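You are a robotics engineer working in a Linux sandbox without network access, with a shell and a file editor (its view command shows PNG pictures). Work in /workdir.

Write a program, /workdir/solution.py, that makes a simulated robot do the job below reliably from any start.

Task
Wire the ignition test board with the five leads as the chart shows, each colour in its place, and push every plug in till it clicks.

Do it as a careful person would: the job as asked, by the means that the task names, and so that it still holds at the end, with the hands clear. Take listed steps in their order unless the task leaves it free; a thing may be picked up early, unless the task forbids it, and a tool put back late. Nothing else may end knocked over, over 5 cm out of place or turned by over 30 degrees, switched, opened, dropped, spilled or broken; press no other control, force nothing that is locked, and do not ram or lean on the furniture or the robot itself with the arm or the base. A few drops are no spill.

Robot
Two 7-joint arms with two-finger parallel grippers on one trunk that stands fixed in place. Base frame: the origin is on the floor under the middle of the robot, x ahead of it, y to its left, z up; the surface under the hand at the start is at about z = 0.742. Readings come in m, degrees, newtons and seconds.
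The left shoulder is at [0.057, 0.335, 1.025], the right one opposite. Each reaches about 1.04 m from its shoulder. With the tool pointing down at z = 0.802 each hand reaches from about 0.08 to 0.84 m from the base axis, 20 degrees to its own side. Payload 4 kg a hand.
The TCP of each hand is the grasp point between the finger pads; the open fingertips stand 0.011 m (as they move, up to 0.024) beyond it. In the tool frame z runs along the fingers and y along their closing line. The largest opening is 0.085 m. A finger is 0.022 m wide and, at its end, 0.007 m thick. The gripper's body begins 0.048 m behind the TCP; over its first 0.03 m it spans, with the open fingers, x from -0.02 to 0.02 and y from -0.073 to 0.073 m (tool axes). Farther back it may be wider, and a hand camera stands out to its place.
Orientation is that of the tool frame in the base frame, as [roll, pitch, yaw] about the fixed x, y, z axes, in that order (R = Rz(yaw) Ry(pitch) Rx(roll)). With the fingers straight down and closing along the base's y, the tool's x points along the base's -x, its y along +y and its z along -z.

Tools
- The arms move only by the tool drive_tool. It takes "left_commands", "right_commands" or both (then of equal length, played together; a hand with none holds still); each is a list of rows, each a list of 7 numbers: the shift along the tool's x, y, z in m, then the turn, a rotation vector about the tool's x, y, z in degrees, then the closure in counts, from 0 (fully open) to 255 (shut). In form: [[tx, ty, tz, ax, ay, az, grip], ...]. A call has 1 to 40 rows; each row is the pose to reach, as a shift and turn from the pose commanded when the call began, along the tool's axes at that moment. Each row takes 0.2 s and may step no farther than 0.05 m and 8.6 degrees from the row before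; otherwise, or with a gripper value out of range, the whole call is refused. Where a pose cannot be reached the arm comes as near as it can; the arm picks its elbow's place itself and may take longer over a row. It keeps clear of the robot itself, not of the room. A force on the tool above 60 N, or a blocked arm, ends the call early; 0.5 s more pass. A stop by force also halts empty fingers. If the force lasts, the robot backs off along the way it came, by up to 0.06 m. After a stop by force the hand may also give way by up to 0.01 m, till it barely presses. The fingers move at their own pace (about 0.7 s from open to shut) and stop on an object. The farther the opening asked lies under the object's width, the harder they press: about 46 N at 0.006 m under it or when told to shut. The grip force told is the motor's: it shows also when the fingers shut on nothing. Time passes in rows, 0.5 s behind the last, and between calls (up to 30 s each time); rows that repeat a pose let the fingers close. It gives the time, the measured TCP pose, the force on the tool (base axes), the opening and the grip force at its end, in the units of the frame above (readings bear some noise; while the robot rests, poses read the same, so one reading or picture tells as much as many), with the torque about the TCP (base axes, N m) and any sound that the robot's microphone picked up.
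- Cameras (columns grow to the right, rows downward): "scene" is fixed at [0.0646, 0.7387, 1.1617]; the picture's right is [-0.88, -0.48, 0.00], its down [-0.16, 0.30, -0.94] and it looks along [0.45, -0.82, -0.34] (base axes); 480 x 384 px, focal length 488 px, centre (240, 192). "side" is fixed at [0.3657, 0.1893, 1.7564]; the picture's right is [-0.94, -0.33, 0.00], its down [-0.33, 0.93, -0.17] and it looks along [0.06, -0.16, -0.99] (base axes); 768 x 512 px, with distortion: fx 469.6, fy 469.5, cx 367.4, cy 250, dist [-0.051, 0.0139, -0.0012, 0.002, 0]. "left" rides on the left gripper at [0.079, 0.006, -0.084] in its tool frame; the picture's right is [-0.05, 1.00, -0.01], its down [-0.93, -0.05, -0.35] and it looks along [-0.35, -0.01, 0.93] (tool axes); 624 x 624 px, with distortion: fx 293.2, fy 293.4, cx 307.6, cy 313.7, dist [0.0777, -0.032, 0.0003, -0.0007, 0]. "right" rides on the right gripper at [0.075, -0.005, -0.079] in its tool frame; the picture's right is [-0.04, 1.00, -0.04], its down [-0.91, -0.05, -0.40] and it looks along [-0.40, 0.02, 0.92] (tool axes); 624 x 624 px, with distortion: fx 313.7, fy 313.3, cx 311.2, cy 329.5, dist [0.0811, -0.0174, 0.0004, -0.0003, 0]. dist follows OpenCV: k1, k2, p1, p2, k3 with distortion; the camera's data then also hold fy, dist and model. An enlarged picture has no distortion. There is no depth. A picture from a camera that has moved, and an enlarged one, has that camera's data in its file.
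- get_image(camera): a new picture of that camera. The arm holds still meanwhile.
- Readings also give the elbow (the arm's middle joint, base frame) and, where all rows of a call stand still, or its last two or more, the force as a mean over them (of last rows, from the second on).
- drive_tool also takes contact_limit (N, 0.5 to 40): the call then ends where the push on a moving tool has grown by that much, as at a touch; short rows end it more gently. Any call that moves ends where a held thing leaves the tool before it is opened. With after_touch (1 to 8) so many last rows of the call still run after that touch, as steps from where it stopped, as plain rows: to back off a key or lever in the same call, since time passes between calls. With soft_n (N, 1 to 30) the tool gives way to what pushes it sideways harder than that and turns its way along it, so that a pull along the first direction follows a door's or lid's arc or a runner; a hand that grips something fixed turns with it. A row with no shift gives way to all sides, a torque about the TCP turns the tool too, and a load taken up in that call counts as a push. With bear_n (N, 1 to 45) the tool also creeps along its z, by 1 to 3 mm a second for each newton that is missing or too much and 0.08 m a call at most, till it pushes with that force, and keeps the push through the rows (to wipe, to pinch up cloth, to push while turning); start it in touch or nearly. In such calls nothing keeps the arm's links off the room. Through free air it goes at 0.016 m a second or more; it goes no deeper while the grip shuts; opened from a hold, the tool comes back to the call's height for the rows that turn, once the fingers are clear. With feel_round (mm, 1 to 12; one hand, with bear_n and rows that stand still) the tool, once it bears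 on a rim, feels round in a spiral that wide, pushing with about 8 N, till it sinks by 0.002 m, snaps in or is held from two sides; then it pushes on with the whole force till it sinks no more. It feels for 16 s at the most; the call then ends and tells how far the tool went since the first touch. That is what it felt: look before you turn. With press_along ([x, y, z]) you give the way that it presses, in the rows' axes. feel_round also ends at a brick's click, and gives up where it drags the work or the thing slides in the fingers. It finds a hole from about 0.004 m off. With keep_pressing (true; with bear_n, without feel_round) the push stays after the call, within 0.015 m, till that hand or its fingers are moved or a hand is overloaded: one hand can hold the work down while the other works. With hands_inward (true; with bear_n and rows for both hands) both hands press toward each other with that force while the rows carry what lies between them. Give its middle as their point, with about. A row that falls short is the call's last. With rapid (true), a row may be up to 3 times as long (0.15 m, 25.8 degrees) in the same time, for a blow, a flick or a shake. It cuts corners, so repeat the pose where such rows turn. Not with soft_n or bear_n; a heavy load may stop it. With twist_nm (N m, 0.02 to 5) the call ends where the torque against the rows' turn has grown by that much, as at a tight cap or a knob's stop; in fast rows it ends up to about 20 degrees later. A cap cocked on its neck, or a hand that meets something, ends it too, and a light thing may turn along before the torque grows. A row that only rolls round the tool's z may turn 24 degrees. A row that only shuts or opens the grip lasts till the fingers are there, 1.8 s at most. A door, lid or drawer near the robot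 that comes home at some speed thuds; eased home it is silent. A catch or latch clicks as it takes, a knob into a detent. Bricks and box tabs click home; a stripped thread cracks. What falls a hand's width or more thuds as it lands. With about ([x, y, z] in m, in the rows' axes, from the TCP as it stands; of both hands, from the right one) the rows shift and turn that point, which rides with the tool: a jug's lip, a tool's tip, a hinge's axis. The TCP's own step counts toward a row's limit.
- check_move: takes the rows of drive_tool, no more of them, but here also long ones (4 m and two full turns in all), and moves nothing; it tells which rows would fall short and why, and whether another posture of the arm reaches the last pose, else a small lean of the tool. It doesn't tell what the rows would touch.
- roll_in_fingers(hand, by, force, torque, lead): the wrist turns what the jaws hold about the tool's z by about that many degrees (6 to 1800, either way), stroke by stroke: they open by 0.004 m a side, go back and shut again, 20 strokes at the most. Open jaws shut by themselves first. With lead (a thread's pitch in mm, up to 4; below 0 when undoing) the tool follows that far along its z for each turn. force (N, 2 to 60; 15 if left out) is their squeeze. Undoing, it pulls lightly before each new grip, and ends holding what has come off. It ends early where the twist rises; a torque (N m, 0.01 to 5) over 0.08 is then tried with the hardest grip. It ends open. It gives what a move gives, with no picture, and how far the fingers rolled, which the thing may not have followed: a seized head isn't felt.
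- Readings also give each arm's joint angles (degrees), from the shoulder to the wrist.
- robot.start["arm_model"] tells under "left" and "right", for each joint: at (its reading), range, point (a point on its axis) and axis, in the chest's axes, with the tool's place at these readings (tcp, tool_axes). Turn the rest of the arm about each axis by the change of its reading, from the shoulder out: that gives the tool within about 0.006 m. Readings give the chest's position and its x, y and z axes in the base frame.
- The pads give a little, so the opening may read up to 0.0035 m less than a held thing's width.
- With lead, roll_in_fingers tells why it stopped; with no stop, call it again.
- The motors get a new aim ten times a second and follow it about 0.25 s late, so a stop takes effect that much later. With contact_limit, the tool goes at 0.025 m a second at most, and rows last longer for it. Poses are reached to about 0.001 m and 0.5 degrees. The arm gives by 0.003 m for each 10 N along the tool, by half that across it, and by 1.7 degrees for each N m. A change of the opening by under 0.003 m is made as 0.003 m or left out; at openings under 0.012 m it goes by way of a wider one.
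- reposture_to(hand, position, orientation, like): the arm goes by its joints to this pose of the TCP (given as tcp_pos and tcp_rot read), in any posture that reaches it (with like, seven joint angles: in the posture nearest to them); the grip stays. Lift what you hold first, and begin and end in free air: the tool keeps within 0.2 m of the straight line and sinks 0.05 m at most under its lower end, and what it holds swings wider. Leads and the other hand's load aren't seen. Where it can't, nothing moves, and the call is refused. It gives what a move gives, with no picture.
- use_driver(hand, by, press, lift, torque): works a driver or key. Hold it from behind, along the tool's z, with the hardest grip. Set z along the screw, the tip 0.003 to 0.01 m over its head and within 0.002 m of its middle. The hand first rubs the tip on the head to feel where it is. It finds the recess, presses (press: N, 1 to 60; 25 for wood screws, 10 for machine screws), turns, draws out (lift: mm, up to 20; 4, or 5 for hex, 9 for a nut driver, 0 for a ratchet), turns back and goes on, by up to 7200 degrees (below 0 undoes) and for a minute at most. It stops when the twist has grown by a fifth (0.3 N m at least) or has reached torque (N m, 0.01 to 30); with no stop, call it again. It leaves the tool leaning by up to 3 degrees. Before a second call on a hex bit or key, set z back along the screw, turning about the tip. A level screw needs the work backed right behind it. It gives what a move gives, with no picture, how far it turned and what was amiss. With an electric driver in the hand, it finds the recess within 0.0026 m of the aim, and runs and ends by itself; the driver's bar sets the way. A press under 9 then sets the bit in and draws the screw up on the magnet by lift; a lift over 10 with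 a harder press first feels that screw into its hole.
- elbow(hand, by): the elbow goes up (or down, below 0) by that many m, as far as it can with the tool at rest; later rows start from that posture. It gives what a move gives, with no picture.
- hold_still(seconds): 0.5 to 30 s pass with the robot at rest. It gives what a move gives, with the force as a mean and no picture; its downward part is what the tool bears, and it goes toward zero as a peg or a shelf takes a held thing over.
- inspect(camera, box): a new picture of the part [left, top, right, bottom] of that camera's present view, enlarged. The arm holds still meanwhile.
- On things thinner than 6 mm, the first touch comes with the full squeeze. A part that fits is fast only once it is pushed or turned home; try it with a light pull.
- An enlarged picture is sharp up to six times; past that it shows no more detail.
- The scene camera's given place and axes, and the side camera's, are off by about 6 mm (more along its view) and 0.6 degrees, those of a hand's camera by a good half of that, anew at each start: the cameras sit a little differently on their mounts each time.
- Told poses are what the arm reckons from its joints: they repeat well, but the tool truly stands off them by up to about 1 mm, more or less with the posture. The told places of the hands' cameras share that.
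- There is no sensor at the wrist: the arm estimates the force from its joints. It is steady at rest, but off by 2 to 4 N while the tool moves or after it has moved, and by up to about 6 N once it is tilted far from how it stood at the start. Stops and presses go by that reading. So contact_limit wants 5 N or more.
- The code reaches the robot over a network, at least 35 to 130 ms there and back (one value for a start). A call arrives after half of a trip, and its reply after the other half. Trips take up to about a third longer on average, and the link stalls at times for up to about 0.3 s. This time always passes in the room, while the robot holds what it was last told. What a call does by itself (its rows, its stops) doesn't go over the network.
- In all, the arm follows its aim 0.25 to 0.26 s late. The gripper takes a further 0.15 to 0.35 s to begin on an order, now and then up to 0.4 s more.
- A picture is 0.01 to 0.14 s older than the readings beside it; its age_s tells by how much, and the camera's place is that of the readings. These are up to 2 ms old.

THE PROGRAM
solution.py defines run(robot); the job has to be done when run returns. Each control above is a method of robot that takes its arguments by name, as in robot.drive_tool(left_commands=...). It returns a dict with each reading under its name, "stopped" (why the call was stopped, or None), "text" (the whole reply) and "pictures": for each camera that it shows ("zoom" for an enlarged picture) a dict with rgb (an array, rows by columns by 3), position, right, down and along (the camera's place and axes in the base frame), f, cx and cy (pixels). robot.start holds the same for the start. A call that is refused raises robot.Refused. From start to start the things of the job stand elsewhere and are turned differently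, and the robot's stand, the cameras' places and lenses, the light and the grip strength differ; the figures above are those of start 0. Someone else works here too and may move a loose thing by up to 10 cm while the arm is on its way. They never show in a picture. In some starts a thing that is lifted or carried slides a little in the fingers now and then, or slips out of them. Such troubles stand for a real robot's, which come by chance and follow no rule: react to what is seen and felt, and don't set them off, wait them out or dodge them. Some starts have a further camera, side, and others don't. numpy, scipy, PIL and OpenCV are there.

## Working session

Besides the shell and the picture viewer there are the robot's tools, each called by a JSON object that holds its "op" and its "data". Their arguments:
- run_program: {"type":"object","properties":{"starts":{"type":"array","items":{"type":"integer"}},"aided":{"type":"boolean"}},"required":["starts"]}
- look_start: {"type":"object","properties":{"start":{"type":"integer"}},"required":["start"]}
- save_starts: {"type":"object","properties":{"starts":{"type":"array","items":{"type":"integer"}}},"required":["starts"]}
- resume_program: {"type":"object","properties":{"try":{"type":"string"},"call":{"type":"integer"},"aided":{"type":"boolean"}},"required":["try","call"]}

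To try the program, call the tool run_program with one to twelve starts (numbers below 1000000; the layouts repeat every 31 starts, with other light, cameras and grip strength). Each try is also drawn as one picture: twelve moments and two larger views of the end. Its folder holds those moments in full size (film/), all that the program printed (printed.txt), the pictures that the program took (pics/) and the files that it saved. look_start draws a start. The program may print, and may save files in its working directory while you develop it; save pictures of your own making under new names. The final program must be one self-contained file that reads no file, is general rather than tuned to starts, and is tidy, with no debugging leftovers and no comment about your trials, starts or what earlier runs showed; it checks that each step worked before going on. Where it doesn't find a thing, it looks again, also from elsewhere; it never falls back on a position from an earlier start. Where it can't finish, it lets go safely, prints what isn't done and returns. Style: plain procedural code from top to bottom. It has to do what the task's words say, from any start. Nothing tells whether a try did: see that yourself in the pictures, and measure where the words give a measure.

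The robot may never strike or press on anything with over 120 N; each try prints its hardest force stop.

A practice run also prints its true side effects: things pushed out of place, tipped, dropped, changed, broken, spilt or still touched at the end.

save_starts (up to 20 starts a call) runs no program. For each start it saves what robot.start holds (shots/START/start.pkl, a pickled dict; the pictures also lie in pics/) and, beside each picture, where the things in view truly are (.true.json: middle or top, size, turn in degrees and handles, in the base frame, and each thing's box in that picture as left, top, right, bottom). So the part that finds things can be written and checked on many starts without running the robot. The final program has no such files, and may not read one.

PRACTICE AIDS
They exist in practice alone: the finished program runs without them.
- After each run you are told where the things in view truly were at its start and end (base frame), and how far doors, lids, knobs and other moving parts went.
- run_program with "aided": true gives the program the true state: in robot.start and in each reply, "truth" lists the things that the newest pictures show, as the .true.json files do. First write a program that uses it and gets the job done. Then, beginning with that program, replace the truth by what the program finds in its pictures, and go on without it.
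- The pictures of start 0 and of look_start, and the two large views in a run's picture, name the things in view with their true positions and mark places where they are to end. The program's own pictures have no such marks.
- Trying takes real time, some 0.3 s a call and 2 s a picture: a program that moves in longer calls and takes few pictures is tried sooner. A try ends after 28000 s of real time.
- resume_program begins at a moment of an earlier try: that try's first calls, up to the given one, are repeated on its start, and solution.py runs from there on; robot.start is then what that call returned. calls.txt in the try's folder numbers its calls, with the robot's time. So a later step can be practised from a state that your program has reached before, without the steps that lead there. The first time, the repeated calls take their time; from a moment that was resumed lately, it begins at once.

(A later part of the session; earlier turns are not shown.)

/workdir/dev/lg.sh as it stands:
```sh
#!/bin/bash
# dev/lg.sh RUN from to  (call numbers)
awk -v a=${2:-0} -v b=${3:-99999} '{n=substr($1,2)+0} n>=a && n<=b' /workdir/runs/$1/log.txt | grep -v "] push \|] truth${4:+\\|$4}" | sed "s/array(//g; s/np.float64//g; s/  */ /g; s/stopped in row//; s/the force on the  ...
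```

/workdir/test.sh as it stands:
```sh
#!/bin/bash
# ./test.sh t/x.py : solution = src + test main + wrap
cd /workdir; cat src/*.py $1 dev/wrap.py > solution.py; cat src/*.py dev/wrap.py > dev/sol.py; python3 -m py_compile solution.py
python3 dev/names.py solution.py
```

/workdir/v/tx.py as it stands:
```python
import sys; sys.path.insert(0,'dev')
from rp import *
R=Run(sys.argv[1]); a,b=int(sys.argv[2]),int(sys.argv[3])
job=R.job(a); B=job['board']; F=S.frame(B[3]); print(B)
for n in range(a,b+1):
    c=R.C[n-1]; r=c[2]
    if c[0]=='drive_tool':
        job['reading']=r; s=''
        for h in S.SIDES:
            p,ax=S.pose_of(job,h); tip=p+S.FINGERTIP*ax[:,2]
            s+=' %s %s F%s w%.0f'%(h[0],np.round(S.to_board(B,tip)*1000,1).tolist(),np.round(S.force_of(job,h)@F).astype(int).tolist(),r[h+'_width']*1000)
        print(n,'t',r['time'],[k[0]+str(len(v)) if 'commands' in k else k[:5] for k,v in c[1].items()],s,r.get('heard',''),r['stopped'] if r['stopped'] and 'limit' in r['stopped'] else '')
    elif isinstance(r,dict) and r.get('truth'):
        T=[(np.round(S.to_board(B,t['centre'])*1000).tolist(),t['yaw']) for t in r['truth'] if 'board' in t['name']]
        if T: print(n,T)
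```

```bash
cd /workdir && grep -n "passed its" runs/040*/log.txt | cut -c1-300; python3 dev/moved.py runs/040_start32 runs/040_start63 runs/040_start5; cat src/60_insert.py
```

```text
runs/040_start32/log.txt:283:[663] stop stopped in row 2 (left hand): the force on the tool passed its limit at 108 N (the readings are from after the
runs/040_start63/log.txt:142:[365] stop stopped in row 3 (left hand): the force on the tool passed its limit at 130 N (the readings are from after the
040_start32 865 ['681 ignition test board 58']
040_start63 1088 ['384 ignition test board 66']
040_start5 873 ['136 ignition test board 138']


# ---------------------------------------------------------------- plugging in

def pin_pose(job, held, socket, offset):
    """The hand's pose with the plug square to the board and its pin's end offset from a socket."""
    board = job["board"]
    axes = tool_axes(board[3], lean_of(held))
    return socket_points(board)[socket] + frame(board[3]) @ offset - axes @ held["pin"], axes


def sits_well(job, held):
    """Whether the plug can go home as it is held, before the fingers meet the board."""
    corner = np.array([-PAD_HALF, 0, FINGERTIP])
    free = (held["pin"] - corner) @ held["axes"][:, 0] - PIN_LENGTH * job["board"][4]
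    return 2 < lean_of(held) < 33 and free > 0 and held["middle"][2] < FINGERTIP + 0.002


def look_at_held(job, hand, held):
    tcp, axes = pose_of(job, hand)
    return look_at(job, hand, tcp + axes @ (held["middle"] + held["pin"]) / 2, 0.039)


def locate_socket(job, hand, held, socket):
    """Bring the pin before a socket, placing the board by what this hand sees. Gives the last picture."""
    camera_side = job["camera"][hand]["mount"][0][1] + job["correction"][hand][0]
    board = np.r_[job["board"][:2], job["table"], job["board"][3:]]
    sightings = []
    for offset, near in (([-0.04, 0.02, 0.11], False), ([-0.035, 0.38 * camera_side, 0.01], True),
                         ([-0.012, 0.3 * camera_side, 0], True)):
        caution = {"contact_limit": 6} if near and not sightings else {}
        arrived = move(job, hand, [pin_pose(job, held, socket, offset)], 0.015, **caution)
        view = look_at_held(job, hand, held) if near else look_at(job, hand, socket_points(board)[socket], 0.11)
        sightings += [seen for seen in match_holes(view, job["board"], 0.004 if sightings else 0.008)
                      if seen[2] not in job["seated"]]
        if sightings:
            job["board"] = fit_board(board, sightings, np.array([0.005, 0.005, 0.0008, 0.5, 0]))
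        elif near:
            return None
    log('socket', [int(k) for _, _, k in sightings], (job['board'] - board) * [1000, 1000, 1000, 1, 0], np.abs(hole_errors(job['board'], sightings)).max())  #DEV
    return view if arrived and any(seen[2] == socket for seen in sightings) else None


def holding_poses(job, hand, socket):
    """Poses in which this hand's shut fingers stand on a plain top of the board, behind a socket first."""
    board = job["board"]
    pusher = cKDTree(hand_at(insertion_pose(job, socket, 4)))
    stances = []
    for tilt, turn in itertools.product((14, 22, 30, 38, 46), (45, 65, 85, 30)):
        axes = tool_axes(board[3] - turn * SIDES[hand], tilt)
        tcp = PAD_HALF * np.sin(np.radians(tilt)) * UP - FINGERTIP * axes[:, 2]
        stances.append((tcp, axes, hand_at((tcp, axes), 0)))
    lefts = np.arange(*BOARD_BOXES[CASE, :, 1] + [0.015, -0.015], 0.007)
    offered = []
    for left in sorted(lefts, key=lambda left: abs(left - SOCKETS[socket] - 0.045 * SIDES[hand])):
        if any(abs(left - other) < 0.03 for other in offered) or len(offered) > 5:
            continue
        for into, (tcp, axes, outside) in itertools.product((0.097, 0.108, 0.07, 0.04, 0.033, 0.027), stances):
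            low, high = BOARD_BOXES[UNIT, :, :2] + [[0.045, 0.012], [-0.008, -0.012]]
            floor = UNIT if np.minimum([into, left] - low, high - [into, left]).min() > 0 else CASE
            spot = from_board(board, board[4] * np.array([into, left, BOARD_BOXES[floor, 1, 2]]))
            if (stretch(job, hand, (spot + tcp + 0.03 * UP, axes)) < WRIST_REACH - 0.025
                    and (into < 0.05 or to_board(job["board_at_chart"], spot)[0] < CHART_FOOT)
                    and board_clearance(job, spot + outside, np.delete(BOARD_BOXES, [CASE, floor], 0)) > 0.005
                    and pusher.query(spot + outside - 0.008 * heading(board[3]))[0].min() > 0.015):
                offered.append(left)
                yield spot + tcp, axes
                break


def touch_board(job, hand, socket):
    """Set this hand's shut fingers on the board, beside a socket. They hold it only if they felt its top."""
    job["grip"][hand] = 255
    for point, axes in holding_poses(job, hand, socket):
        if travel(job, hand, (point + 0.03 * UP, axes)):
            stopped = not drive(job, hand, [(point - 0.008 * UP, axes)], 0.003, contact_limit=6)
            log('touched', stopped, (pose_of(job, hand)[0] - point) * 1000)  #DEV
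            if pose_of(job, hand)[0][2] < point[2] + 0.005:
                job["hold"] = 1 if stopped or pose_of(job, hand)[0][2] > point[2] - 0.004 else 0
                return


def hold_board(job, hand, force):
    """If this hand is on the board, it keeps pressing it down and toward the robot, at least so hard."""
    if not 0 < job["hold"] < force:
        return
    job["hold"] = force
    for rows in (3, 3, 2):
        way = -heading(job["board"][3], HOLD_SLOPE) @ job["aim"][hand][1]
        if drive(job, hand, [job["aim"][hand]] * rows, bear_n=force, keep_pressing=True,
                 press_along=way.tolist()) or job["knocked"]:
            break
    log('holding', force, force_of(job, hand) @ frame(job['board'][3]))  #DEV


def leave_board(job, hand):
    """Lift the helping hand straight off the board and take it away."""
    job["hold"] = 0
    point, axes = job["aim"][hand] = pose_of(job, hand)
    drive(job, hand, [(point + 0.03 * UP, axes), raised(job, hand, (point, axes), TRAVEL_HEIGHT)])
    job["aim"][hand] = pose_of(job, hand)
    rest(job, hand)


def pin_place(job, hand, pin, socket):
    """Where the pin's end is from a socket's mouth: (in, to the left, up)."""
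    tcp, axes = pose_of(job, hand)
    return (tcp + axes @ pin - socket_points(job["board"])[socket]) @ frame(job["board"][3])


def popped(job):
    return "pop" in job["heard"]


def clicked(job):
    return ("snap" in job["heard"] or "click" in job["heard"]) and not popped(job)


def ease_off(job, hand, idle, **options):
    """Lessen the push on the plug to a few newtons, without ever pulling on it."""
    inward = heading(job["board"][3])
    point, axes = job["aim"][hand]
    strains = [point - pose_of(job, hand)[0], (idle - force_of(job, hand)) / PUSH_STIFFNESS]
    excess = max((strains @ inward).min() - 4 / PUSH_STIFFNESS, 0)
    drive(job, hand, [(point - part * excess * inward, axes) for part in (0.5, 1, 1)], 0.05, **options)


def stop_pushing(job, hand, idle):
    """Ease the push on the plug while the other hand, in step with it, comes off the board."""
    point, axes = job["aim"][OTHER[hand]]
    away = heading(job["board"][3], HOLD_SLOPE) * job["hold"] / HOLD_STIFFNESS
    rows = [row_to((point, axes), (point + shift, axes), 255)
            for shift in (0.7 * away, away + 0.015 * UP, away + 0.04 * UP)]
    ease_off(job, hand, idle, **{OTHER[hand] + "_commands": rows})


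def feel_for_hole(job, hand, pin, idle):
    """Feel round on the socket's rim till the pin sinks in, then set the plug square and free of strain."""
    ease_off(job, hand, idle)
    square = job["aim"][hand][1]
    drive(job, hand, [job["aim"][hand]] * 6, bear_n=9, feel_round=4,
          press_along=(heading(job["board"][3]) @ square).tolist())
    tcp, axes = pose_of(job, hand)
    job["aim"][hand] = tcp + (idle - force_of(job, hand)) / PUSH_STIFFNESS, axes
    drive(job, hand, [(tcp + (axes - square) @ pin, square)])


def push(job, hand, pin, socket, idle):
    """Push on stroke by stroke, rocking a tight plug a little, till it clicks or goes no farther."""
    inward, across, _ = frame(job["board"][3]).T
    for _ in range(24):
        force, depth, home = (idle - force_of(job, hand)) @ inward, pin_place(job, hand, pin, socket)[0], clicked(job)
        log('push %.1f' % (depth * 1000), np.round((force_of(job, hand) - idle) @ frame(job['board'][3]), 1))  #DEV
        if force > (18 if home else 46 if depth > PAST_RIM else 24) or depth > PIN_LENGTH + 0.003:
            return
        hold_board(job, OTHER[hand], 15 if force < 16 or home else 30 if force < 36 else 45)
        point, axes = job["aim"][hand]
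        stroke = []
        for pitch in (0, 1.5, 3, 1.5, 0, -1.5, 0.25) if force > 19 else (0.25,):
            turned = Rotation.from_rotvec(-pitch * across, degrees=True).as_matrix() @ axes
            stroke.append((point + (axes - turned) @ pin + 0.0027 * inward + 0.0003 * UP, turned))
        if job["knocked"] or not drive(job, hand, stroke, 0.0015) or home:
            return


def enter(job, hand, pin, socket):
    """Set the pin into a socket's mouth. Gives the force read before, or None if the hand was knocked aside."""
    inward = heading(job["board"][3])
    trim(job, hand, socket_points(job["board"])[socket] - 0.003 * inward, pin, 0.0005)
    idle = force_of(job, hand)
    point, axes = job["aim"][hand]
    drive(job, hand, [(point + 0.011 * inward, axes)], 0.0015, contact_limit=10)
    place = pin_place(job, hand, pin, socket)
    log('entered', place[0], place[1:], force_of(job, hand) - idle)  #DEV
    return idle if place[0] > -0.005 and np.linalg.norm(place[1:]) < 0.005 else None


def push_home(job, hand, pin, socket, idle):
    """Push a plug on till it clicks, while the other hand holds the board against it."""
    job["heard"], job["knocked"] = "", False
    hold_board(job, OTHER[hand], 15)
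    for least in (0.0025, PAST_RIM):
        if socket not in job["seated"] and pin_place(job, hand, pin, socket)[0] < least and not job["knocked"]:
            feel_for_hole(job, hand, pin, idle)
            log('felt', pin_place(job, hand, pin, socket)[0])  #DEV
        push(job, hand, pin, socket, idle)
        if clicked(job) or pin_place(job, hand, pin, socket)[0] > PAST_RIM:
            break
    stop_pushing(job, hand, idle)
    log('eased', pin_place(job, hand, pin, socket)[0], (force_of(job, hand) - idle) @ frame(job['board'][3]))  #DEV
    if clicked(job):
        job["home"].add(socket)
    job["board_in_doubt"] |= (not clicked(job) or job["knocked"]
                              or pin_place(job, hand, pin, socket)[0] > PIN_LENGTH + 0.003)


def insert(job, hand, pin, socket):
    """Put the held plug into the socket before it. False if it stayed out, and is drawn back."""
    idle = enter(job, hand, pin, socket)
    if idle is not None:
        push_home(job, hand, pin, socket, idle)
        is_in = PAST_RIM < pin_place(job, hand, pin, socket)[0] < PIN_LENGTH + 0.003
        if clicked(job) or is_in and not popped(job) and not job["knocked"]:
            return True
    job["board_in_doubt"] = True
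    point, axes = job["aim"][hand]
    return not drive(job, hand, [(point - 0.025 * heading(job["board"][3]), axes)], 0.003, contact_limit=8)


def shows_socket(job, view, socket):
    return any(seen[2] == socket for seen in match_holes(view, job["board"], 0.002))


def has_slid(job, hand, view, held):
    """Whether the plug sits otherwise in the fingers than it did."""
    seen = fit_held(job, label_colours(job, view), held, with_pin=False)
    tcp, axes = view["tool"]
    pins = tcp + [held["pin"], seen["pin"]] @ axes.T
    slid = np.linalg.norm(np.diff(project(view, pins), axis=0)) / pixels_per_metre(view, pins[0])
    log('slid', slid, seen['support'], lean_of(seen))  #DEV
    return slid > 0.0012 or not holds_body(job, hand)


def plug_in(job, hand, held, socket, other_end):
    """Take the held plug to a socket and push it in, or else lay it down. The hand ends empty."""
    standoff = [-0.085, 0, 0.035]
    goal = pin_pose(job, held, socket, standoff)
    far_socket = sum(job["chart"][COLOURS[held["colour"]]]) - socket
    arrived = (other_end is None and lay_out(job, hand, held["colour"], goal, far_socket)
               or carry(job, hand, goal, other_end))
    for _ in range(3):
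        seen = arrived and not job["board_in_doubt"] and held_plug(job, hand, held)
        if not seen or not sits_well(job, seen):
            break
        held = seen
        before = locate_socket(job, hand, held, socket)
        if before is None:
            job["board_in_doubt"] = True
            break
        touch_board(job, OTHER[hand], socket)
        view = look_at_held(job, hand, held)
        job["board_in_doubt"] = shows_socket(job, before, socket) and not shows_socket(job, view, socket)
        log('helped', job['hold'] > 0, shows_socket(job, before, socket), shows_socket(job, view, socket))  #DEV
        if not job["board_in_doubt"] and not has_slid(job, hand, view, held):
            move(job, hand, [pin_pose(job, held, socket, [-0.003, 0, 0])])
            if insert(job, hand, held["pin"], socket):
                job["seated"][socket] = held["colour"]
                let_go(job, hand, then=0)
                leave_board(job, OTHER[hand])
                return
        leave_board(job, OTHER[hand])
        arrived = move(job, hand, [pin_pose(job, held, socket, standoff)], 0.015)
    if job["reading"][hand + "_width"] > 0.001:
        lay_down(job, hand, pin_pose(job, held, socket, standoff)[0], [hand], other_end, tilt=laying_tilt(held))
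    else:
        let_go(job, hand)


def press_in(job, socket, middle):
    """Push again on a plug that stands out of its socket, holding its body or, in turn, its tail."""
    board, hand = job["board"], pusher_for(job, socket)
    inward = heading(board[3])
    job["presses"][socket] += 1
    back = 0.004 if job["presses"][socket] % 2 else BODY_HALF * board[4] + PAD_HALF + 0.002
    rest(job, OTHER[hand])
    for tilt in (24, 33, 14):
        grip = {"tip": middle - back * inward - 0.007 * UP, "axes": tool_axes(board[3], tilt), "opening": 0.025}
        if hover(job, hand, grip):
            if (close_on(job, hand, grip) or 0) > 0.003:
                tcp, axes = pose_of(job, hand)
                pin = (middle + (BODY_HALF + PIN_LENGTH) * board[4] * inward - tcp) @ axes
                touch_board(job, OTHER[hand], socket)
                push_home(job, hand, pin, socket, force_of(job, hand))
            let_go(job, hand, then=0)
            leave_board(job, OTHER[hand])
            return


def seated_plug(job, hand, socket):
    """The middle of the plug in a socket as this hand's camera sees it, or None."""
    board = job["board"]
    inward = heading(board[3])
    middle = socket_points(board)[socket] - BODY_HALF * board[4] * inward
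    view = label_colours(job, look_at(job, hand, middle, 0.04))

    def doubts(pose):
        return np.r_[(pose[:3] - middle) @ frame(board[3]) / [0.01, 0.003, 0.0003],
                     (pose[3:] - [board[3], 0, 20]) / [2, 1, 40]]

    guesses = [{"colour": job["seated"][socket], "pose": np.r_[middle + depth * inward, board[3], 0, roll]}
               for depth in (0, -0.006, 0.006) for roll in (0, 45)]
    best = max((fit_plug(job, [view], guess, doubts, with_pin=False) for guess in guesses),
               key=lambda fit: fit["support"])
    log('seat', socket, (best['pose'][:3] - middle) @ frame(board[3]) * 1000, best['pose'][3:], best['support'])  #DEV
    return best["pose"][:3] if best["support"] > 0.3 else None


def check_seats(job):
    """Look at each plug in the board, and press on those that stand out of the row."""
    board = job["board"]
    middles = {}
    for hand, side in SIDES.items():
        rest(job, OTHER[hand])
        job["grip"][hand] = 0
        pose = from_board(board, [-0.06, 0.02 + 0.135 * side, 0.18]), tool_axes(board[3], 8)
        travel(job, hand, within_reach(job, hand, pose))
        for socket in job["seated"]:
            if (SOCKETS[socket] - 0.02) * side > 0:
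                middles[socket] = seated_plug(job, hand, socket)
    gaps = {socket: -to_board(board, middle)[0] - BODY_HALF * board[4]
            for socket, middle in middles.items() if middle is not None}
    if len(middles) - len(gaps) > 2:
        job["board_in_doubt"] = True
        return
    job["seated"] = {socket: job["seated"][socket] for socket in gaps}

    def misses(line):
        return np.r_[[gaps[socket] - np.polyval(line, SOCKETS[socket]) for socket in job["home"] & set(gaps)],
                     line / [20, 4]] / 0.001

    row = least_squares(misses, [0, 0], loss="soft_l1").x
    job["home"] = {socket for socket, gap in gaps.items()
                   if gap - np.polyval(row, SOCKETS[socket]) < (0.0035 if socket in job["home"] else 0.002)
                   and (socket in job["home"] or job["presses"][socket])}
    for socket in unlatched(job):
        press_in(job, socket, middles[socket])


def unlatched(job):
    """The sockets whose plugs are in, but still want pressing."""
    return [socket for socket in job["seated"] if socket not in job["home"] and job["presses"][socket] < 6]
```

```bash
cd /workdir && cat src/90_main.py src/00_head.py src/10_motion.py
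```

```text
# ---------------------------------------------------------------- the job

def begin(robot):
    start = robot.start
    job = {"robot": robot, "reading": start, "heard": "", "aim": {}, "camera": {}, "shoulder": {},
           "grip": {hand: 0 for hand in SIDES}, "correction": {hand: np.zeros(6) for hand in SIDES},
           "tip_offset": {hand: 0.0 for hand in SIDES}, "wood": np.array([120.0, 100.0, 70.0]),
           "seated": {}, "home": set(), "presses": [0] * len(SOCKETS), "setbacks": [],
           "hold": 0, "knocked": False, "board_in_doubt": False}
    for hand in SIDES:
        tcp, axes = job["aim"][hand] = pose_of(job, hand)
        view = job["camera"][hand] = look(job, hand)
        view["mount"] = (view["told"][0] - tcp) @ axes, view["told"][1] @ axes
        job["shoulder"][hand] = np.add(start["chest position"], start["arm_model"][hand]["point"][1])
    _DBG['job'] = job  #DEV
    return job


def prepare(job):
    """Calibrate the cameras, find the board and read its chart. Gives what went wrong, if anything."""
    for hand in SIDES:
        reset_posture(job, hand)
    for hand in SIDES:
        for yaw in (30, -30, 0):
            if calibrate(job, hand):
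                break
            travel(job, hand, (rest_pose(hand)[0], tool_axes(yaw, -15)))
    if not find_board(job):
        return "the board's sockets were not found"
    job["chart"] = read_chart(job)
    if job["chart"] is None:
        return "the chart could not be read"
    overview(job)
    for hand in SIDES:
        feel_table(job, hand)
    return None


def free_sockets(job, colour):
    return [socket for socket in job["chart"][COLOURS[colour]] if socket not in job["seated"]]


def note_setback(job, plug, kind):
    kind != 'cord' and log('setback', kind)  #DEV
    job["setbacks"].append((plug["colour"], plug["pose"][:2], kind))


def setbacks(job, plug, kind):
    """How often this has gone wrong with a plug where it now lies."""
    return sum(colour == plug["colour"] and what == kind and np.linalg.norm(place - plug["pose"][:2]) < 0.009
               for colour, place, what in job["setbacks"])


def loose_plugs(job, colour):
    plugs = [plug for plug in job["scene"]["plugs"] if plug["colour"] == colour
             and not is_seated(job, plug) and setbacks(job, plug, "unseen") < 2]
    plugs.sort(key=lambda plug: 0.4 * setbacks(job, plug, "unseen") - plug["score"])
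    return plugs[:len(free_sockets(job, colour))]


def seated_end(job, colour):
    """The plug of this lead that is in the board already, or None."""
    board = job["board"]
    middles = socket_points(board) - BODY_HALF * board[4] * heading(board[3])
    return next(({"colour": colour, "pose": np.r_[middles[socket], board[3], 0, 0]}
                 for socket, seated in job["seated"].items() if seated == colour), None)


def best_move(job, colour):
    """The easiest way to take a plug of this lead to one of its sockets: (cost, plug, socket, hand)."""
    moves = []
    for plug in loose_plugs(job, colour):
        for socket in free_sockets(job, colour):
            for hand in SIDES:
                grip = plan_grip(job, hand, plug, job["scene"]["beads"], socket, 0)
                cost = 0 if grip else 9
                grip = grip or plan_grip(job, hand, plug, job["scene"]["beads"], None, 0)
                cost += min(grip["cost"], 4 + grip["cost"] / 30) if grip else 9
                cost += 4 * setbacks(job, plug, "blocked") + 2 * setbacks(job, plug, "missed")
                cost += 12 * np.linalg.norm(plug["pose"][:3] - socket_points(job["board"])[socket])
                cost += 3 * np.linalg.norm(plug["pose"][:3] - job["shoulder"][hand])
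                cost += push_effort(job, hand, socket)
                moves.append((cost, plug, socket, hand))
    return min(moves, key=lambda move: move[0], default=(40, None, None, None))


def hindrance(job, colour):
    """How much this lead, once plugged in, would be in the way: a wide bow leaves room inside it."""
    board = job["board"]
    ends = SOCKETS[job["chart"][COLOURS[colour]]] * board[4]
    cost = -15 * np.ptp(ends)
    for other in set(range(len(COLOURS))) - {colour}:
        places = [to_board(board, plug["pose"][:3]) for plug in loose_plugs(job, other)]
        cost += 0.7 * sum(into > -0.2 and np.abs(ends - left).min() < 0.035 for into, left, _ in places) ** 2
    return cost


def work_on(job, colour):
    """One go at a lead: seat a plug of it, or make one easier to grip."""
    _, plug, socket, hand = best_move(job, colour)
    seated = seated_end(job, colour)
    other_end = seated["pose"][:3] if seated else None
    if plug is None:
        end = seated or cord_end(job, colour)
        if end:
            draw_clear(job, end, free_sockets(job, colour)[0], other_end, from_far_end=True)
        return
    log('TAKE', COLOURS[colour], to_board(job['board'], plug['pose'][:3]), plug['pose'][3], socket, hand)  #DEV
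    seen = measure_plug(job, hand, plug)
    log('truth', [(t['centre'], t['yaw'] + 90, t['tilt']) for t in truth() if t['name'] == COLOURS[colour] + ' plug'])  #DEV
    if seen is None:
        note_setback(job, plug, "unseen")
        return
    pin = from_plug(seen["pose"], [BODY_HALF + PIN_LENGTH / 2, 0, 0])
    for own in free_sockets(job, colour):
        if np.linalg.norm(pin - socket_points(job["board"])[own]) < 0.012:
            job["seated"][own] = colour
            return
    for target in (socket, None):
        grip = plan_grip(job, hand, seen, job["scene"]["beads"], target)
        log('grip', target, grip and {a: round(float(b), 4) for a, b in grip.items() if a not in ('axes', 'tip')})  #DEV
        if grip and grip["blocked"] < 3 + 8 * max(setbacks(job, plug, "blocked") - 1, 0) \
                and setbacks(job, plug, "missed") % 3 < 2:
            held = pick_up(job, hand, seen, grip)
            if held is None:
                note_setback(job, plug, "missed")
            elif target is not None:
                plug_in(job, hand, held, socket, other_end)
            elif seated:
                lay_down(job, hand, seen["pose"][:3], {hand, pusher_for(job, socket)}, other_end, tilt=laying_tilt(held))
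            else:
                spread_out(job, hand, colour, socket, tilt=laying_tilt(held))
            return
    note_setback(job, plug, "missed" if setbacks(job, plug, "missed") % 3 == 2 else "blocked")
    if best_move(job, colour)[1] is plug or setbacks(job, plug, "blocked") != 1:
        draw_clear(job, seen, socket, other_end)


def wire(job):
    """Work on the leads, one after the other, till all plugs are seen to be home."""
    goes = np.zeros(len(COLOURS))
    shifts = [(0, 0), (0, 0), (-0.04, 0.07), (0.04, -0.07)]
    fruitless = most = lost = 0
    for _ in range(60):
        disturbed = job["board_in_doubt"] or job["knocked"] or popped(job)
        if disturbed:
            job["heard"], job["knocked"] = "", False
            lost = 0 if find_board(job) else lost + 1
        if lost > 2:
            return
        if disturbed and job["seated"] or unlatched(job) or len(job["seated"]) == 2 * len(COLOURS):
            check_seats(job)
        if unlatched(job) or job["board_in_doubt"]:
            continue
        unfinished = [colour for colour in range(len(COLOURS)) if free_sockets(job, colour)]
        if not unfinished or fruitless > 15:
            return
        overview(job, shifts[fruitless % len(shifts)])
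        if not disturbed and not board_stands(job):
            job["board_in_doubt"] = True
            continue
        log('scene', ' '.join('%s%.2f' % (COLOURS[p['colour']][0], p['score']) for p in job['scene']['plugs'] if not is_seated(job, p)))  #DEV
        colour = min(unfinished, key=lambda colour: best_move(job, colour)[0] / 2 + hindrance(job, colour)
                     + 20 * len(free_sockets(job, colour)) + goes[colour] ** 2)
        work_on(job, colour)
        job["board"][2] = job["table"]
        fruitless, goes[colour] = (0, 0) if len(job["seated"]) > most else (fruitless + 1, goes[colour] + 1)
        most = max(len(job["seated"]), most)


def run(robot):
    job = begin(robot)
    trouble = prepare(job)
    if trouble is None:
        wire(job)
    for hand in sorted(SIDES, key=lambda hand: job["aim"][hand][0][2]):
        job["grip"][hand] = 0
        rest(job, hand)
    if trouble:
        print(f"Not done: no lead is plugged in, because {trouble}.")
        return
    for colour, sockets in job["chart"].items():
        for socket in set(sockets) - job["home"]:
            print(f"Not done: the {colour} lead is not home in socket {socket + 1} from the left.")
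    print(f"{len(job['home'])} of {2 * len(COLOURS)} plugs are home.")
"""Wire the ignition test board as its chart shows.

The hand cameras find the row of sockets, are calibrated on it and read the chart. Each plug
is then measured from several sides, gripped across its body, lined up with its socket and
pushed in, step by step, till it clicks. Plugs that can't be gripped are first drawn clear.
"""
import itertools

import cv2
import numpy as np
from scipy import ndimage
from scipy.optimize import least_squares
from scipy.spatial import cKDTree
from scipy.spatial.transform import Rotation

SIDES = {"left": 1.0, "right": -1.0}
OTHER = {"left": "right", "right": "left"}
UP = np.array([0.0, 0.0, 1.0])
HUES = {"red": 2.0, "orange": 25.0, "yellow": 49.0, "green": 124.0, "blue": 221.0}
COLOURS = list(HUES)

# Shapes in metres at nominal size; the true size follows from the sockets' spacing.
SOCKETS = np.array([260, 190, 120, 80, 40, 0, -40, -95, -135, -190, -230]) / 1000
SOCKET_HEIGHT = 0.030
BODY_HALF, BODY_RADIUS, BODY_ROUND = 0.013, 0.006, 0.002
PIN_LENGTH, PIN_RADIUS = 0.015, 0.0018
PAST_RIM = 0.0045
TAIL_LENGTH, TAIL_RADII = 0.010, (0.0042, 0.003)
CORD_RADIUS, HANGING_LENGTH = 0.0018, 0.435
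ROUGH_TABLE_Z = 0.742
# The case and the five parts on it, in the board's frame: (from, to).
BOARD_BOXES = np.array([[[0, -265, -900], [120, 316, 66]], [[46, -264, -900], [112, -156, 160]],
                        [[60, -135, -900], [100, -95, 100]], [[42, -3, -900], [107, 83, 93]],
                        [[68, 163, -900], [92, 217, 93]], [[41, 240, -900], [100, 283, 118]]]) / 1000
CASE, UNIT = 0, 3
CHART_FOOT = 0.14

# The robot.
FINGERTIP, PAD_HALF, PAD_THICK = 0.024, 0.011, 0.007
UPPER_ARM, FOREARM, WRIST_TO_TCP = 0.42, 0.302, 0.31
WRIST_REACH = UPPER_ARM + FOREARM
TRAVEL_HEIGHT = ROUGH_TABLE_Z + 0.215
PUSH_STIFFNESS, HOLD_STIFFNESS, HOLD_SLOPE = 1800, 1000, 55
PAD_EDGES = np.array([[[11, 44.22, -25], [11, 44.22, 3]], [[11, 49.26, -25], [11, 49.26, 3]],
                      [[11, 42.65, -25], [11, 42.65, 3]], [[-11, 42.65, -25], [-11, 42.65, 3]],
                      [[11, 45, -26.6], [11, 48.5, -26.6]], [[10, 42.65, -26.6], [-10, 42.65, -26.6]],
                      [[3, 42.65, 10.86], [-3, 42.65, 10.86]]]) / 1000
POSTURE = [-35, 30, -55, 100, -145, -60, -40]


# ---------------------------------------------------------------- moving

def heading(yaw, pitch=0.0):
    yaw, pitch = np.radians(yaw), np.radians(pitch)
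    return np.array([np.cos(yaw) * np.cos(pitch), np.sin(yaw) * np.cos(pitch), np.sin(pitch)])


def wrap(angle):
    return (angle + 180.0) % 360.0 - 180.0


def yaw_of(direction):
    return np.degrees(np.arctan2(direction[1], direction[0]))


def frame(yaw, pitch=0.0, roll=0.0):
    """Axes with x along the heading (pitch raises it), y to its left and z up."""
    return Rotation.from_euler("ZYX", [yaw, -pitch, roll], degrees=True).as_matrix()


def tool_axes(yaw, tilt):
    """Fingers down and closing across the heading; the hand leans back by tilt."""
    return frame(yaw, tilt) @ np.diag([-1.0, 1.0, -1.0])


def axes_between(first, second, part):
    """The tool's axes part of the way, turning by way of straight ahead rather than the shortest way."""
    angles = np.array([[yaw_of(-axes[:, 0]), np.degrees(np.arcsin(-axes[2, 0]))] for axes in (first, second)])
    return tool_axes(*(angles[0] + part * (angles[1] - angles[0])))


def turn_between(first, second):
    return Rotation.from_matrix(first.T @ second).as_rotvec(degrees=True)


def pose_of(job, hand):
    reading = job["reading"]
    axes = Rotation.from_euler("xyz", reading[hand + "_tcp_rot"], degrees=True).as_matrix()
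    return np.array(reading[hand + "_tcp_pos"], float), axes


def force_of(job, hand):
    return np.array(job["reading"][hand + "_contact_force"], float)


def row_to(origin, pose, grip):
    shift = origin[1].T @ (pose[0] - origin[0])
    return [*shift.tolist(), *turn_between(origin[1], pose[1]).tolist(), grip]


def drive(job, hand, poses, step=0.04, **options):
    """Go through the poses on straight lines. False if the arm was stopped."""
    path = [job["aim"][hand]]
    for point, axes in poses:
        begin, begin_axes = path[-1]
        turn = turn_between(begin_axes, axes)
        count = int(np.ceil(max(np.linalg.norm(point - begin) / step, np.linalg.norm(turn) / 8, 1)))
        for part in np.arange(1, count + 1) / count:
            turned = Rotation.from_rotvec(turn * part, degrees=True).as_matrix()
            path.append((begin + (point - begin) * part, begin_axes @ turned))
    for first in range(1, len(path), 40):
        piece = path[first:first + 40]
        rows = [row_to(job["aim"][hand], pose, job["grip"][hand]) for pose in piece]
        job["reading"] = job["robot"].drive_tool(**{hand + "_commands": rows}, **options)
        job["heard"] += str(job["reading"].get("heard", ""))
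        if job["reading"]["stopped"]:
            job["knocked"] |= "passed its limit" in job["reading"]["stopped"]
            job["aim"][hand] = pose_of(job, hand)
            return False
        job["aim"][hand] = piece[-1]
    return True


def is_at(job, hand, pose):
    point, axes = pose_of(job, hand)
    return (np.linalg.norm(point - pose[0]) < 0.004
            and np.linalg.norm(turn_between(axes, pose[1])) < 1.5)


def move(job, hand, poses, step=0.04, **options):
    """A drive through free air. False if the hand didn't arrive."""
    for way in (poses, poses[-1:]):
        if not drive(job, hand, way, step, **options):
            return False
        if is_at(job, hand, poses[-1]):
            return True
        job["aim"][hand] = pose_of(job, hand)
    return False


def trim(job, hand, point, offset, within):
    """Correct the hand's place till the tool's point at offset stands at point."""
    for _ in range(3):
        tcp, axes = pose_of(job, hand)
        error = point - tcp - axes @ offset
        if np.linalg.norm(error) < within:
            return
        drive(job, hand, [(job["aim"][hand][0] + 0.8 * error, job["aim"][hand][1])])


def closure(opening):
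    return int(np.clip(np.interp(opening, [0, 0.0215, 0.0353, 0.085], [255, 190, 150, 0]), 0, 255))


def set_opening(job, hand, opening):
    job["grip"][hand] = closure(opening)
    drive(job, hand, [job["aim"][hand]] * 2)
    return job["reading"][hand + "_width"]


def stretch(job, hand, pose):
    """How far the wrist is from the shoulder."""
    return np.linalg.norm(pose[0] - WRIST_TO_TCP * pose[1][:, 2] - job["shoulder"][hand])


def can_follow(job, hand, poses):
    rows = [row_to(job["aim"][hand], pose, job["grip"][hand]) for pose in poses]
    try:
        return "fall short" not in job["robot"].check_move(**{hand + "_commands": rows})["text"]
    except job["robot"].Refused:
        return False


def rest_pose(hand):
    return np.array([0.44, 0.42 * SIDES[hand], ROUGH_TABLE_Z + 0.28]), tool_axes(0, 0)


def reset_posture(job, hand):
    """Take the posture with the wrist turned over, which lets the hand turn far both ways."""
    for x, y, z in ((0.44, 0.36, 0.30), (0.38, 0.30, 0.34), (0.48, 0.25, 0.34)):
        try:
            job["reading"] = job["robot"].reposture_to(
                hand=hand, position=[x, y * SIDES[hand], ROUGH_TABLE_Z + z],
                orientation=[180, 0, 180], like=POSTURE)
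        except job["robot"].Refused:
            continue
        job["aim"][hand] = pose_of(job, hand)
        return True
    return False


def is_cramped(job, hand):
    joints = job["reading"][hand + "_joint angles"]
    return joints[1] < 3 or not -140 < joints[2] < 30 or joints[5] > 0


def within_reach(job, hand, pose):
    """The pose, drawn toward the shoulder as far as the arm's length asks."""
    point, axes = pose
    while stretch(job, hand, (point, axes)) > WRIST_REACH - 0.005:
        point = point - 0.002 * heading(yaw_of(point - job["shoulder"][hand]))
    return point, axes


def unfolded(job, hand, tip, axes):
    """A pose for the fingertips, leaning back less where the arm would have to fold over its shoulder."""
    elbow = job["shoulder"][hand] + UPPER_ARM * UP
    while axes[2, 0] < 0.1 and np.linalg.norm(tip - (FINGERTIP + WRIST_TO_TCP) * axes[:, 2] - elbow) < FOREARM:
        axes = axes @ Rotation.from_euler("y", 2, degrees=True).as_matrix()
    return within_reach(job, hand, (tip - FINGERTIP * axes[:, 2], axes))


def raised(job, hand, pose, height):
    return within_reach(job, hand, (np.maximum(pose[0], [-9, -9, height]), pose[1]))


def travel(job, hand, pose):
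    """Bring the empty hand to a pose, over all that stands on the table."""
    if stretch(job, hand, pose) > WRIST_REACH:
        return False
    for again in (True, False):
        way = [raised(job, hand, job["aim"][hand], TRAVEL_HEIGHT), raised(job, hand, pose, TRAVEL_HEIGHT), pose]
        yaws = [yaw_of(-axes[:, 0]) for _, axes in way[:2]]
        if abs(yaws[0] - yaws[1]) > 120:
            way.insert(1, ((way[0][0] + way[1][0]) / 2, tool_axes(np.mean(yaws), 0)))
        if not is_cramped(job, hand) and can_follow(job, hand, way) and move(job, hand, way):
            return True
        if again:
            move(job, hand, [raised(job, hand, job["aim"][hand], TRAVEL_HEIGHT + 0.05)])
            reset_posture(job, hand)
    log('travel failed', hand, pose[0])  #DEV
    return False


def rest(job, hand):
    if not is_at(job, hand, rest_pose(hand)):
        travel(job, hand, rest_pose(hand))
        if job["reading"][hand + "_joint angles"][2] < -95:
            reset_posture(job, hand)
            move(job, hand, [rest_pose(hand)])
```

```bash
cd /workdir && python3 v/tx.py 040_start32 645 672; dev/lg.sh 040_start32 640 690 | cut -c1-220
```

```text
[0.6291 0.0526 0.7473 7.9492 1.071 ]
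645 [([65.0, 27.0, 85.0], -82.0)]
646 t 1208.7 ['r7']  l [-136.9, 390.3, 249.9] F[-3, -1, -1] w85 r [-68.0, -82.7, 136.3] F[-1, 1, 0] w13  
647 [([65.0, 27.0, 85.0], -82.0)]
648 t 1210.7 ['r7']  l [-136.9, 390.3, 249.8] F[-3, -1, -1] w85 r [-63.0, -101.3, 35.9] F[1, 1, 2] w13  
649 [([65.0, 27.0, 85.0], -82.0)]
650 t 1211.7 ['r2']  l [-136.9, 390.3, 249.8] F[-3, -1, -1] w85 r [-39.5, -101.9, 26.3] F[-1, 0, 3] w13  
651 [([65.0, 27.0, 85.0], -82.0)]
652 [([65.0, 27.0, 85.0], -82.0)]
653 t 1217.2 ['l17']  l [103.5, -51.3, 104.4] F[-2, -1, 3] w0 r [-39.7, -101.8, 26.6] F[1, 0, 3] w13  
654 t 1220.3 ['l13', 'conta']  l [103.0, -50.3, 76.0] F[-1, 0, 4] w0 r [-39.7, -101.9, 26.6] F[1, 1, 2] w13  
655 [([65.0, 27.0, 85.0], -82.0)]
656 t 1221.4 ['r1']  l [103.0, -50.7, 76.0] F[0, -1, 3] w0 r [-30.5, -103.6, 25.8] F[0, 0, 2] w13  
657 t 1222.2 ['r1']  l [103.2, -50.6, 76.0] F[0, -1, 4] w0 r [-31.2, -102.3, 26.9] F[2, -1, 1] w13  
658 t 1222.9 ['r1']  l [103.1, -50.6, 76.0] F[0, -1, 3] w0 r [-31.4, -102.4, 26.5] F[2, -1, 1] w13  
659 t 1223.7 ['r1']  l [103.2, -50.6, 76.0] F[0, -1, 3] w0 r [-30.8, -101.5, 24.8] F[1, -1, 1] w13  
660 t 1225.9 ['r8', 'conta']  l [103.1, -50.6, 76.1] F[0, -1, 3] w0 r [-20.7, -101.8, 26.4] F[-3, 0, 2] w13  
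661 t 1227.0 ['l3', 'bear_', 'keep_', 'press']  l [102.7, -50.9, 75.9] F[5, -1, 11] w0 r [-20.7, -101.8, 26.4] F[-3, 0, 2] w13  
662 t 1228.0 ['r2']  l [102.7, -50.9, 75.9] F[6, -1, 13] w0 r [-19.0, -101.9, 26.3] F[-5, 0, 4] w13  
663 t 1228.8 ['r2']  l [98.7, -50.6, 76.1] F[-2, -1, 2] w0 r [-19.7, -98.2, 25.9] F[0, 0, 2] w13  stopped in row 2 (left hand): the force on the tool passed its limit at 108 N (the readings are from after the stop); the commanded pose is now the measured one
664 t 1230.0 ['r3', 'l3']  l [108.0, -50.3, 128.9] F[-2, -1, 0] w0 r [-20.5, -98.6, 25.0] F[0, 1, 2] w13  
665 t 1232.5 ['r9', 'conta']  l [108.1, -49.9, 128.4] F[-1, -1, 1] w0 r [-45.3, -98.5, 25.0] F[2, -1, 2] w13  
666 t 1233.5 ['l2']  l [107.6, -50.1, 189.2] F[-2, -3, 1] w0 r [-45.3, -98.5, 24.6] F[2, -1, 2] w13  
667 [([120.0, 9.0, 85.0], -69.0)]
668 t 1237.1 ['l15']  l [-134.8, 391.2, 251.6] F[-2, 0, 0] w0 r [-45.3, -98.2, 24.7] F[1, 0, 3] w13  
669 t 1238.9 ['r6']  l [-134.4, 390.7, 251.4] F[-3, -1, 0] w0 r [-113.3, -101.8, 59.8] F[1, 0, 1] w13  
670 [([120.0, 9.0, 85.0], -69.0)]
671 t 1241.4 ['r7', 'conta']  l [-134.4, 390.8, 251.5] F[-3, 0, 0] w0 r [-103.1, -113.3, 39.0] F[1, 1, 2] w13  
672 t 1243.2 ['r5', 'conta']  l [-134.4, 390.8, 251.5] F[-2, -1, 0] w0 r [-102.4, -113.6, 4.9] F[2, -1, 3] w13  
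[640] width 0.012
[642] layout -0.144 -0.012 -0.266
[645] held [ 1.6 0.037 18.1] lean 5.6 was [ 0.615 0. 18.1] 9.1 support 0.904
[651] socket [6, 7, 7] [ 0.399 -0.180 -0.361 -0.328 0. ] 0.157
[654] stop  13 (left hand): limit
[654] touched True [-1.0 0.612 0.186]
[655] helped True True True
[655] slid 0.000 0.936 4.5
[660] entered 0.007 [0.000 0.000] [-4.7 0. 0.5]
[661] holding 15 [ 4.7 -1.4 11.3 ]
[663] stop  2 (left hand): the force on the tool passed its limit at 108 N (the readings are from after the
[664] eased 0.007 [-0.811 2.2 0.2 ]
[669] lay [-0.104 -0.114 0. ] 7.6
```

```bash
cd /workdir && python3 v/tx.py 040_start63 345 375; dev/lg.sh 040_start63 340 390 | cut -c1-220
```

```text
[0.6281 0.0526 0.7482 7.355  1.0674]
345 t 591.7 ['r1']  l [-140.6, 388.6, 249.0] F[0, 0, -1] w85 r [-71.9, -31.6, 2.4] F[0, 0, 0] w26  
346 t 593.2 ['r2']  l [-140.7, 388.6, 249.0] F[0, 1, 0] w85 r [-71.8, -31.5, 2.4] F[0, 0, 0] w13  
347 t 594.8 ['r5', 'conta']  l [-140.7, 388.6, 249.0] F[0, 1, 0] w85 r [-74.7, -29.0, 27.8] F[0, 0, 0] w13  
348 t 614.7 ['r25', 'conta']  l [-140.7, 388.7, 249.0] F[-1, 1, 0] w85 r [-49.8, -5.3, 519.4] F[1, -1, -1] w13  
349 t 643.9 ['r40', 'conta']  l [-140.6, 388.6, 249.0] F[0, 0, 0] w85 r [-229.4, -158.1, 180.9] F[0, 1, 1] w13  
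350 t 651.4 ['r10', 'conta']  l [-140.6, 388.6, 249.0] F[1, 0, 0] w85 r [-122.1, -145.0, 64.7] F[0, 0, 1] w13  
351 [([66.0, 27.0, 84.0], -82.0)]
352 t 653.3 ['r6']  l [-140.7, 388.6, 249.0] F[0, 1, 0] w85 r [-78.4, -124.5, 139.6] F[0, 1, 0] w13  
353 [([66.0, 27.0, 84.0], -82.0)]
354 t 655.3 ['r7']  l [-140.7, 388.6, 249.0] F[1, 1, 0] w85 r [-72.9, -142.5, 38.3] F[0, 0, 0] w13  
355 [([66.0, 27.0, 84.0], -82.0)]
356 t 656.3 ['r2']  l [-140.7, 388.6, 249.0] F[1, 1, 0] w85 r [-49.4, -142.9, 28.2] F[-1, 0, 0] w13  
357 [([66.0, 27.0, 84.0], -82.0)]
358 [([66.0, 27.0, 84.0], -82.0)]
359 t 661.5 ['l17']  l [106.0, -78.3, 105.7] F[0, 1, 0] w0 r [-49.6, -143.2, 28.4] F[0, 0, 0] w13  
360 t 664.8 ['l13', 'conta']  l [105.9, -78.8, 74.5] F[1, 0, 1] w0 r [-49.6, -143.2, 28.4] F[0, 0, 0] w13  
361 [([66.0, 27.0, 84.0], -82.0)]
362 t 665.8 ['r1']  l [105.9, -79.0, 74.5] F[1, 0, 1] w0 r [-41.1, -145.6, 28.5] F[0, 0, 0] w13  
363 t 666.6 ['r1']  l [106.0, -79.1, 74.5] F[1, 0, 0] w0 r [-40.7, -144.4, 28.7] F[1, 1, 1] w13  
364 t 668.7 ['r8', 'conta']  l [105.9, -79.1, 74.6] F[1, 0, 0] w0 r [-30.1, -144.3, 28.6] F[-4, 0, 2] w13  
365 t 670.0 ['l3', 'bear_', 'keep_', 'press']  l [167.0, -89.1, 137.7] F[0, -1, -5] w0 r [-27.3, -145.3, 30.2] F[0, 0, 1] w13 thud stopped in row 3 (left hand): the force on the tool passed its limit at 130 N (the readings are from after the stop); the commanded pose is now the measured one
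366 t 671.1 ['r3', 'l3']  l [179.2, -85.0, 196.6] F[2, 1, 0] w0 r [-27.4, -145.0, 30.4] F[0, 1, 0] w13  
367 t 673.5 ['r9', 'conta']  l [179.5, -84.9, 196.5] F[2, 1, 0] w0 r [-51.8, -145.1, 30.5] F[0, 0, 1] w13  
368 t 674.6 ['l2']  l [180.3, -84.9, 196.6] F[1, 1, 0] w0 r [-52.3, -144.9, 30.8] F[0, -1, 0] w13  
369 [([129.0, 7.0, 84.0], -75.0)]
370 t 678.4 ['l16']  l [-140.2, 388.8, 249.8] F[0, 0, -1] w0 r [-52.4, -144.8, 30.8] F[-1, 0, 0] w13  
371 t 680.1 ['r6']  l [-139.8, 388.3, 249.6] F[0, 0, 0] w0 r [-120.0, -147.2, 65.4] F[0, 0, 0] w13  
372 t 680.9 ['r1']  l [-139.8, 388.3, 249.8] F[0, 0, -1] w0 r [-123.8, -143.9, 63.5] F[1, 0, 1] w13  
374 t 683.7 ['r8', 'conta']  l [-139.8, 388.4, 249.7] F[0, 0, 0] w0 r [-124.0, -143.7, 38.9] F[0, 0, 2] w13  
375 t 685.6 ['r5', 'conta']  l [-139.8, 388.4, 249.7] F[0, 0, 0] w0 r [-123.6, -143.6, 4.8] F[-1, -1, -1] w13  
[341] again [-0.672 -0.127 0.147] -0.105 0.870
[345] down [-0.402 0.219 0.245] [ 0.1 -0.4 0.1]
[346] width 0.012
[348] layout -0.114 -0.262 -0.298
[351] held [-9.1 0.114 23.3] lean 8.4 was [-7.9 -0. 23.2] 8.7 support 0.702
[357] socket [6, 7, 9, 10, 8, 8] [ 0.442 0.020 -1.3 0.213 0. ] 0.111
[360] stop  13 (left hand): limit
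[360] touched True [ 1.4 1.1 -0.105]
[361] helped True True True
[361] slid 0.000 0.896 7.8
[364] entered 0.007 [ 0.000 -0.000] [-4.4 -0.6 0.9]
[365] stop  3 (left hand): the force on the tool passed its limit at 130 N (the readings are from after the
[365] heard thud
[365] holding 15 [-0.184 -1.3 -4.6 ]
[366] eased 0.010 [-0.779 0.204 -0.4 ]
[372] lay [-0.128 -0.144 0. ] 7.5
```

```bash
cd /workdir && cat dev/resume.py; ls t | tr '\n' ' '; cat t/lim.py; cat v/tx.py; ls -t t | head -5
```

```text
"""dev/resume.py t/x.py RUN:CALL ... : solution = src + embedded job states (picked by time) + test + wrap"""
import sys,pickle,base64,zlib,os
sys.path.insert(0,'dev')
os.system('cat src/*.py dev/wrap.py > dev/sol.py')
from rp import *
states={}
for a in sys.argv[2:]:
    d,n=a.split(':'); R=Run(d); job=R.job(int(n))
    t=job['reading']['time']; key=(t,tuple(job['reading']['left_tcp_pos']),tuple(job['reading']['right_tcp_pos']))
    nxt=pickle.loads(R.C[int(n)][3]); job.update(nxt)
    for k in ('robot','reading'): job.pop(k)
    for v in job['camera'].values(): v['rgb']=np.zeros_like(v['rgb'])
    states[key]=job
blob=base64.b64encode(zlib.compress(pickle.dumps(states))).decode()
open('/tmp/emb.py','w').write('''

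def resumed(robot):
    import pickle,base64,zlib
    states=pickle.loads(zlib.decompress(base64.b64decode(%r)))
    s=robot.start
    key=min(states,key=lambda k:np.abs(np.subtract(k[1]+k[2],s['left_tcp_pos']+s['right_tcp_pos'])).sum())
    job=dict(states[key],robot=robot,reading=s); _DBG['job']=job
    log('resumed',key,s['time'],s['left_tcp_pos'],s['right_tcp_pos'])
    return job
'''%blob+open(sys.argv[1]).read())
os.system('./test.sh /tmp/emb.py')
hang.py hold.py keep.py lim.py lim3.py pad.pkl padfit.py padfit2.py pads.py res.py res2.py wig.py wig2.py wig3.py wig4.py wig5.py wig6.py wig7.py wig8.py wig_head.py x.py 

_work = work_on
def work_on(job, colour):
    _DBG['n'] = _DBG.get('n', 0) + 1
    if _DBG['n'] > LIMIT: raise StopIteration
    _work(job, colour)
_wire = wire
def wire(job):
    try: _wire(job)
    except StopIteration: log('LIMIT')
LIMIT = 34
import sys; sys.path.insert(0,'dev')
from rp import *
R=Run(sys.argv[1]); a,b=int(sys.argv[2]),int(sys.argv[3])
job=R.job(a); B=job['board']; F=S.frame(B[3]); print(B)
for n in range(a,b+1):
    c=R.C[n-1]; r=c[2]
    if c[0]=='drive_tool':
        job['reading']=r; s=''
        for h in S.SIDES:
            p,ax=S.pose_of(job,h); tip=p+S.FINGERTIP*ax[:,2]
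            s+=' %s %s F%s w%.0f'%(h[0],np.round(S.to_board(B,tip)*1000,1).tolist(),np.round(S.force_of(job,h)@F).astype(int).tolist(),r[h+'_width']*1000)
        print(n,'t',r['time'],[k[0]+str(len(v)) if 'commands' in k else k[:5] for k,v in c[1].items()],s,r.get('heard',''),r['stopped'] if r['stopped'] and 'limit' in r['stopped'] else '')
    elif isinstance(r,dict) and r.get('truth'):
        T=[(np.round(S.to_board(B,t['centre'])*1000).tolist(),t['yaw']) for t in r['truth'] if 'board' in t['name']]
        if T: print(n,T)
lim3.py
lim.py
x.py
hold.py
wig2.py
```

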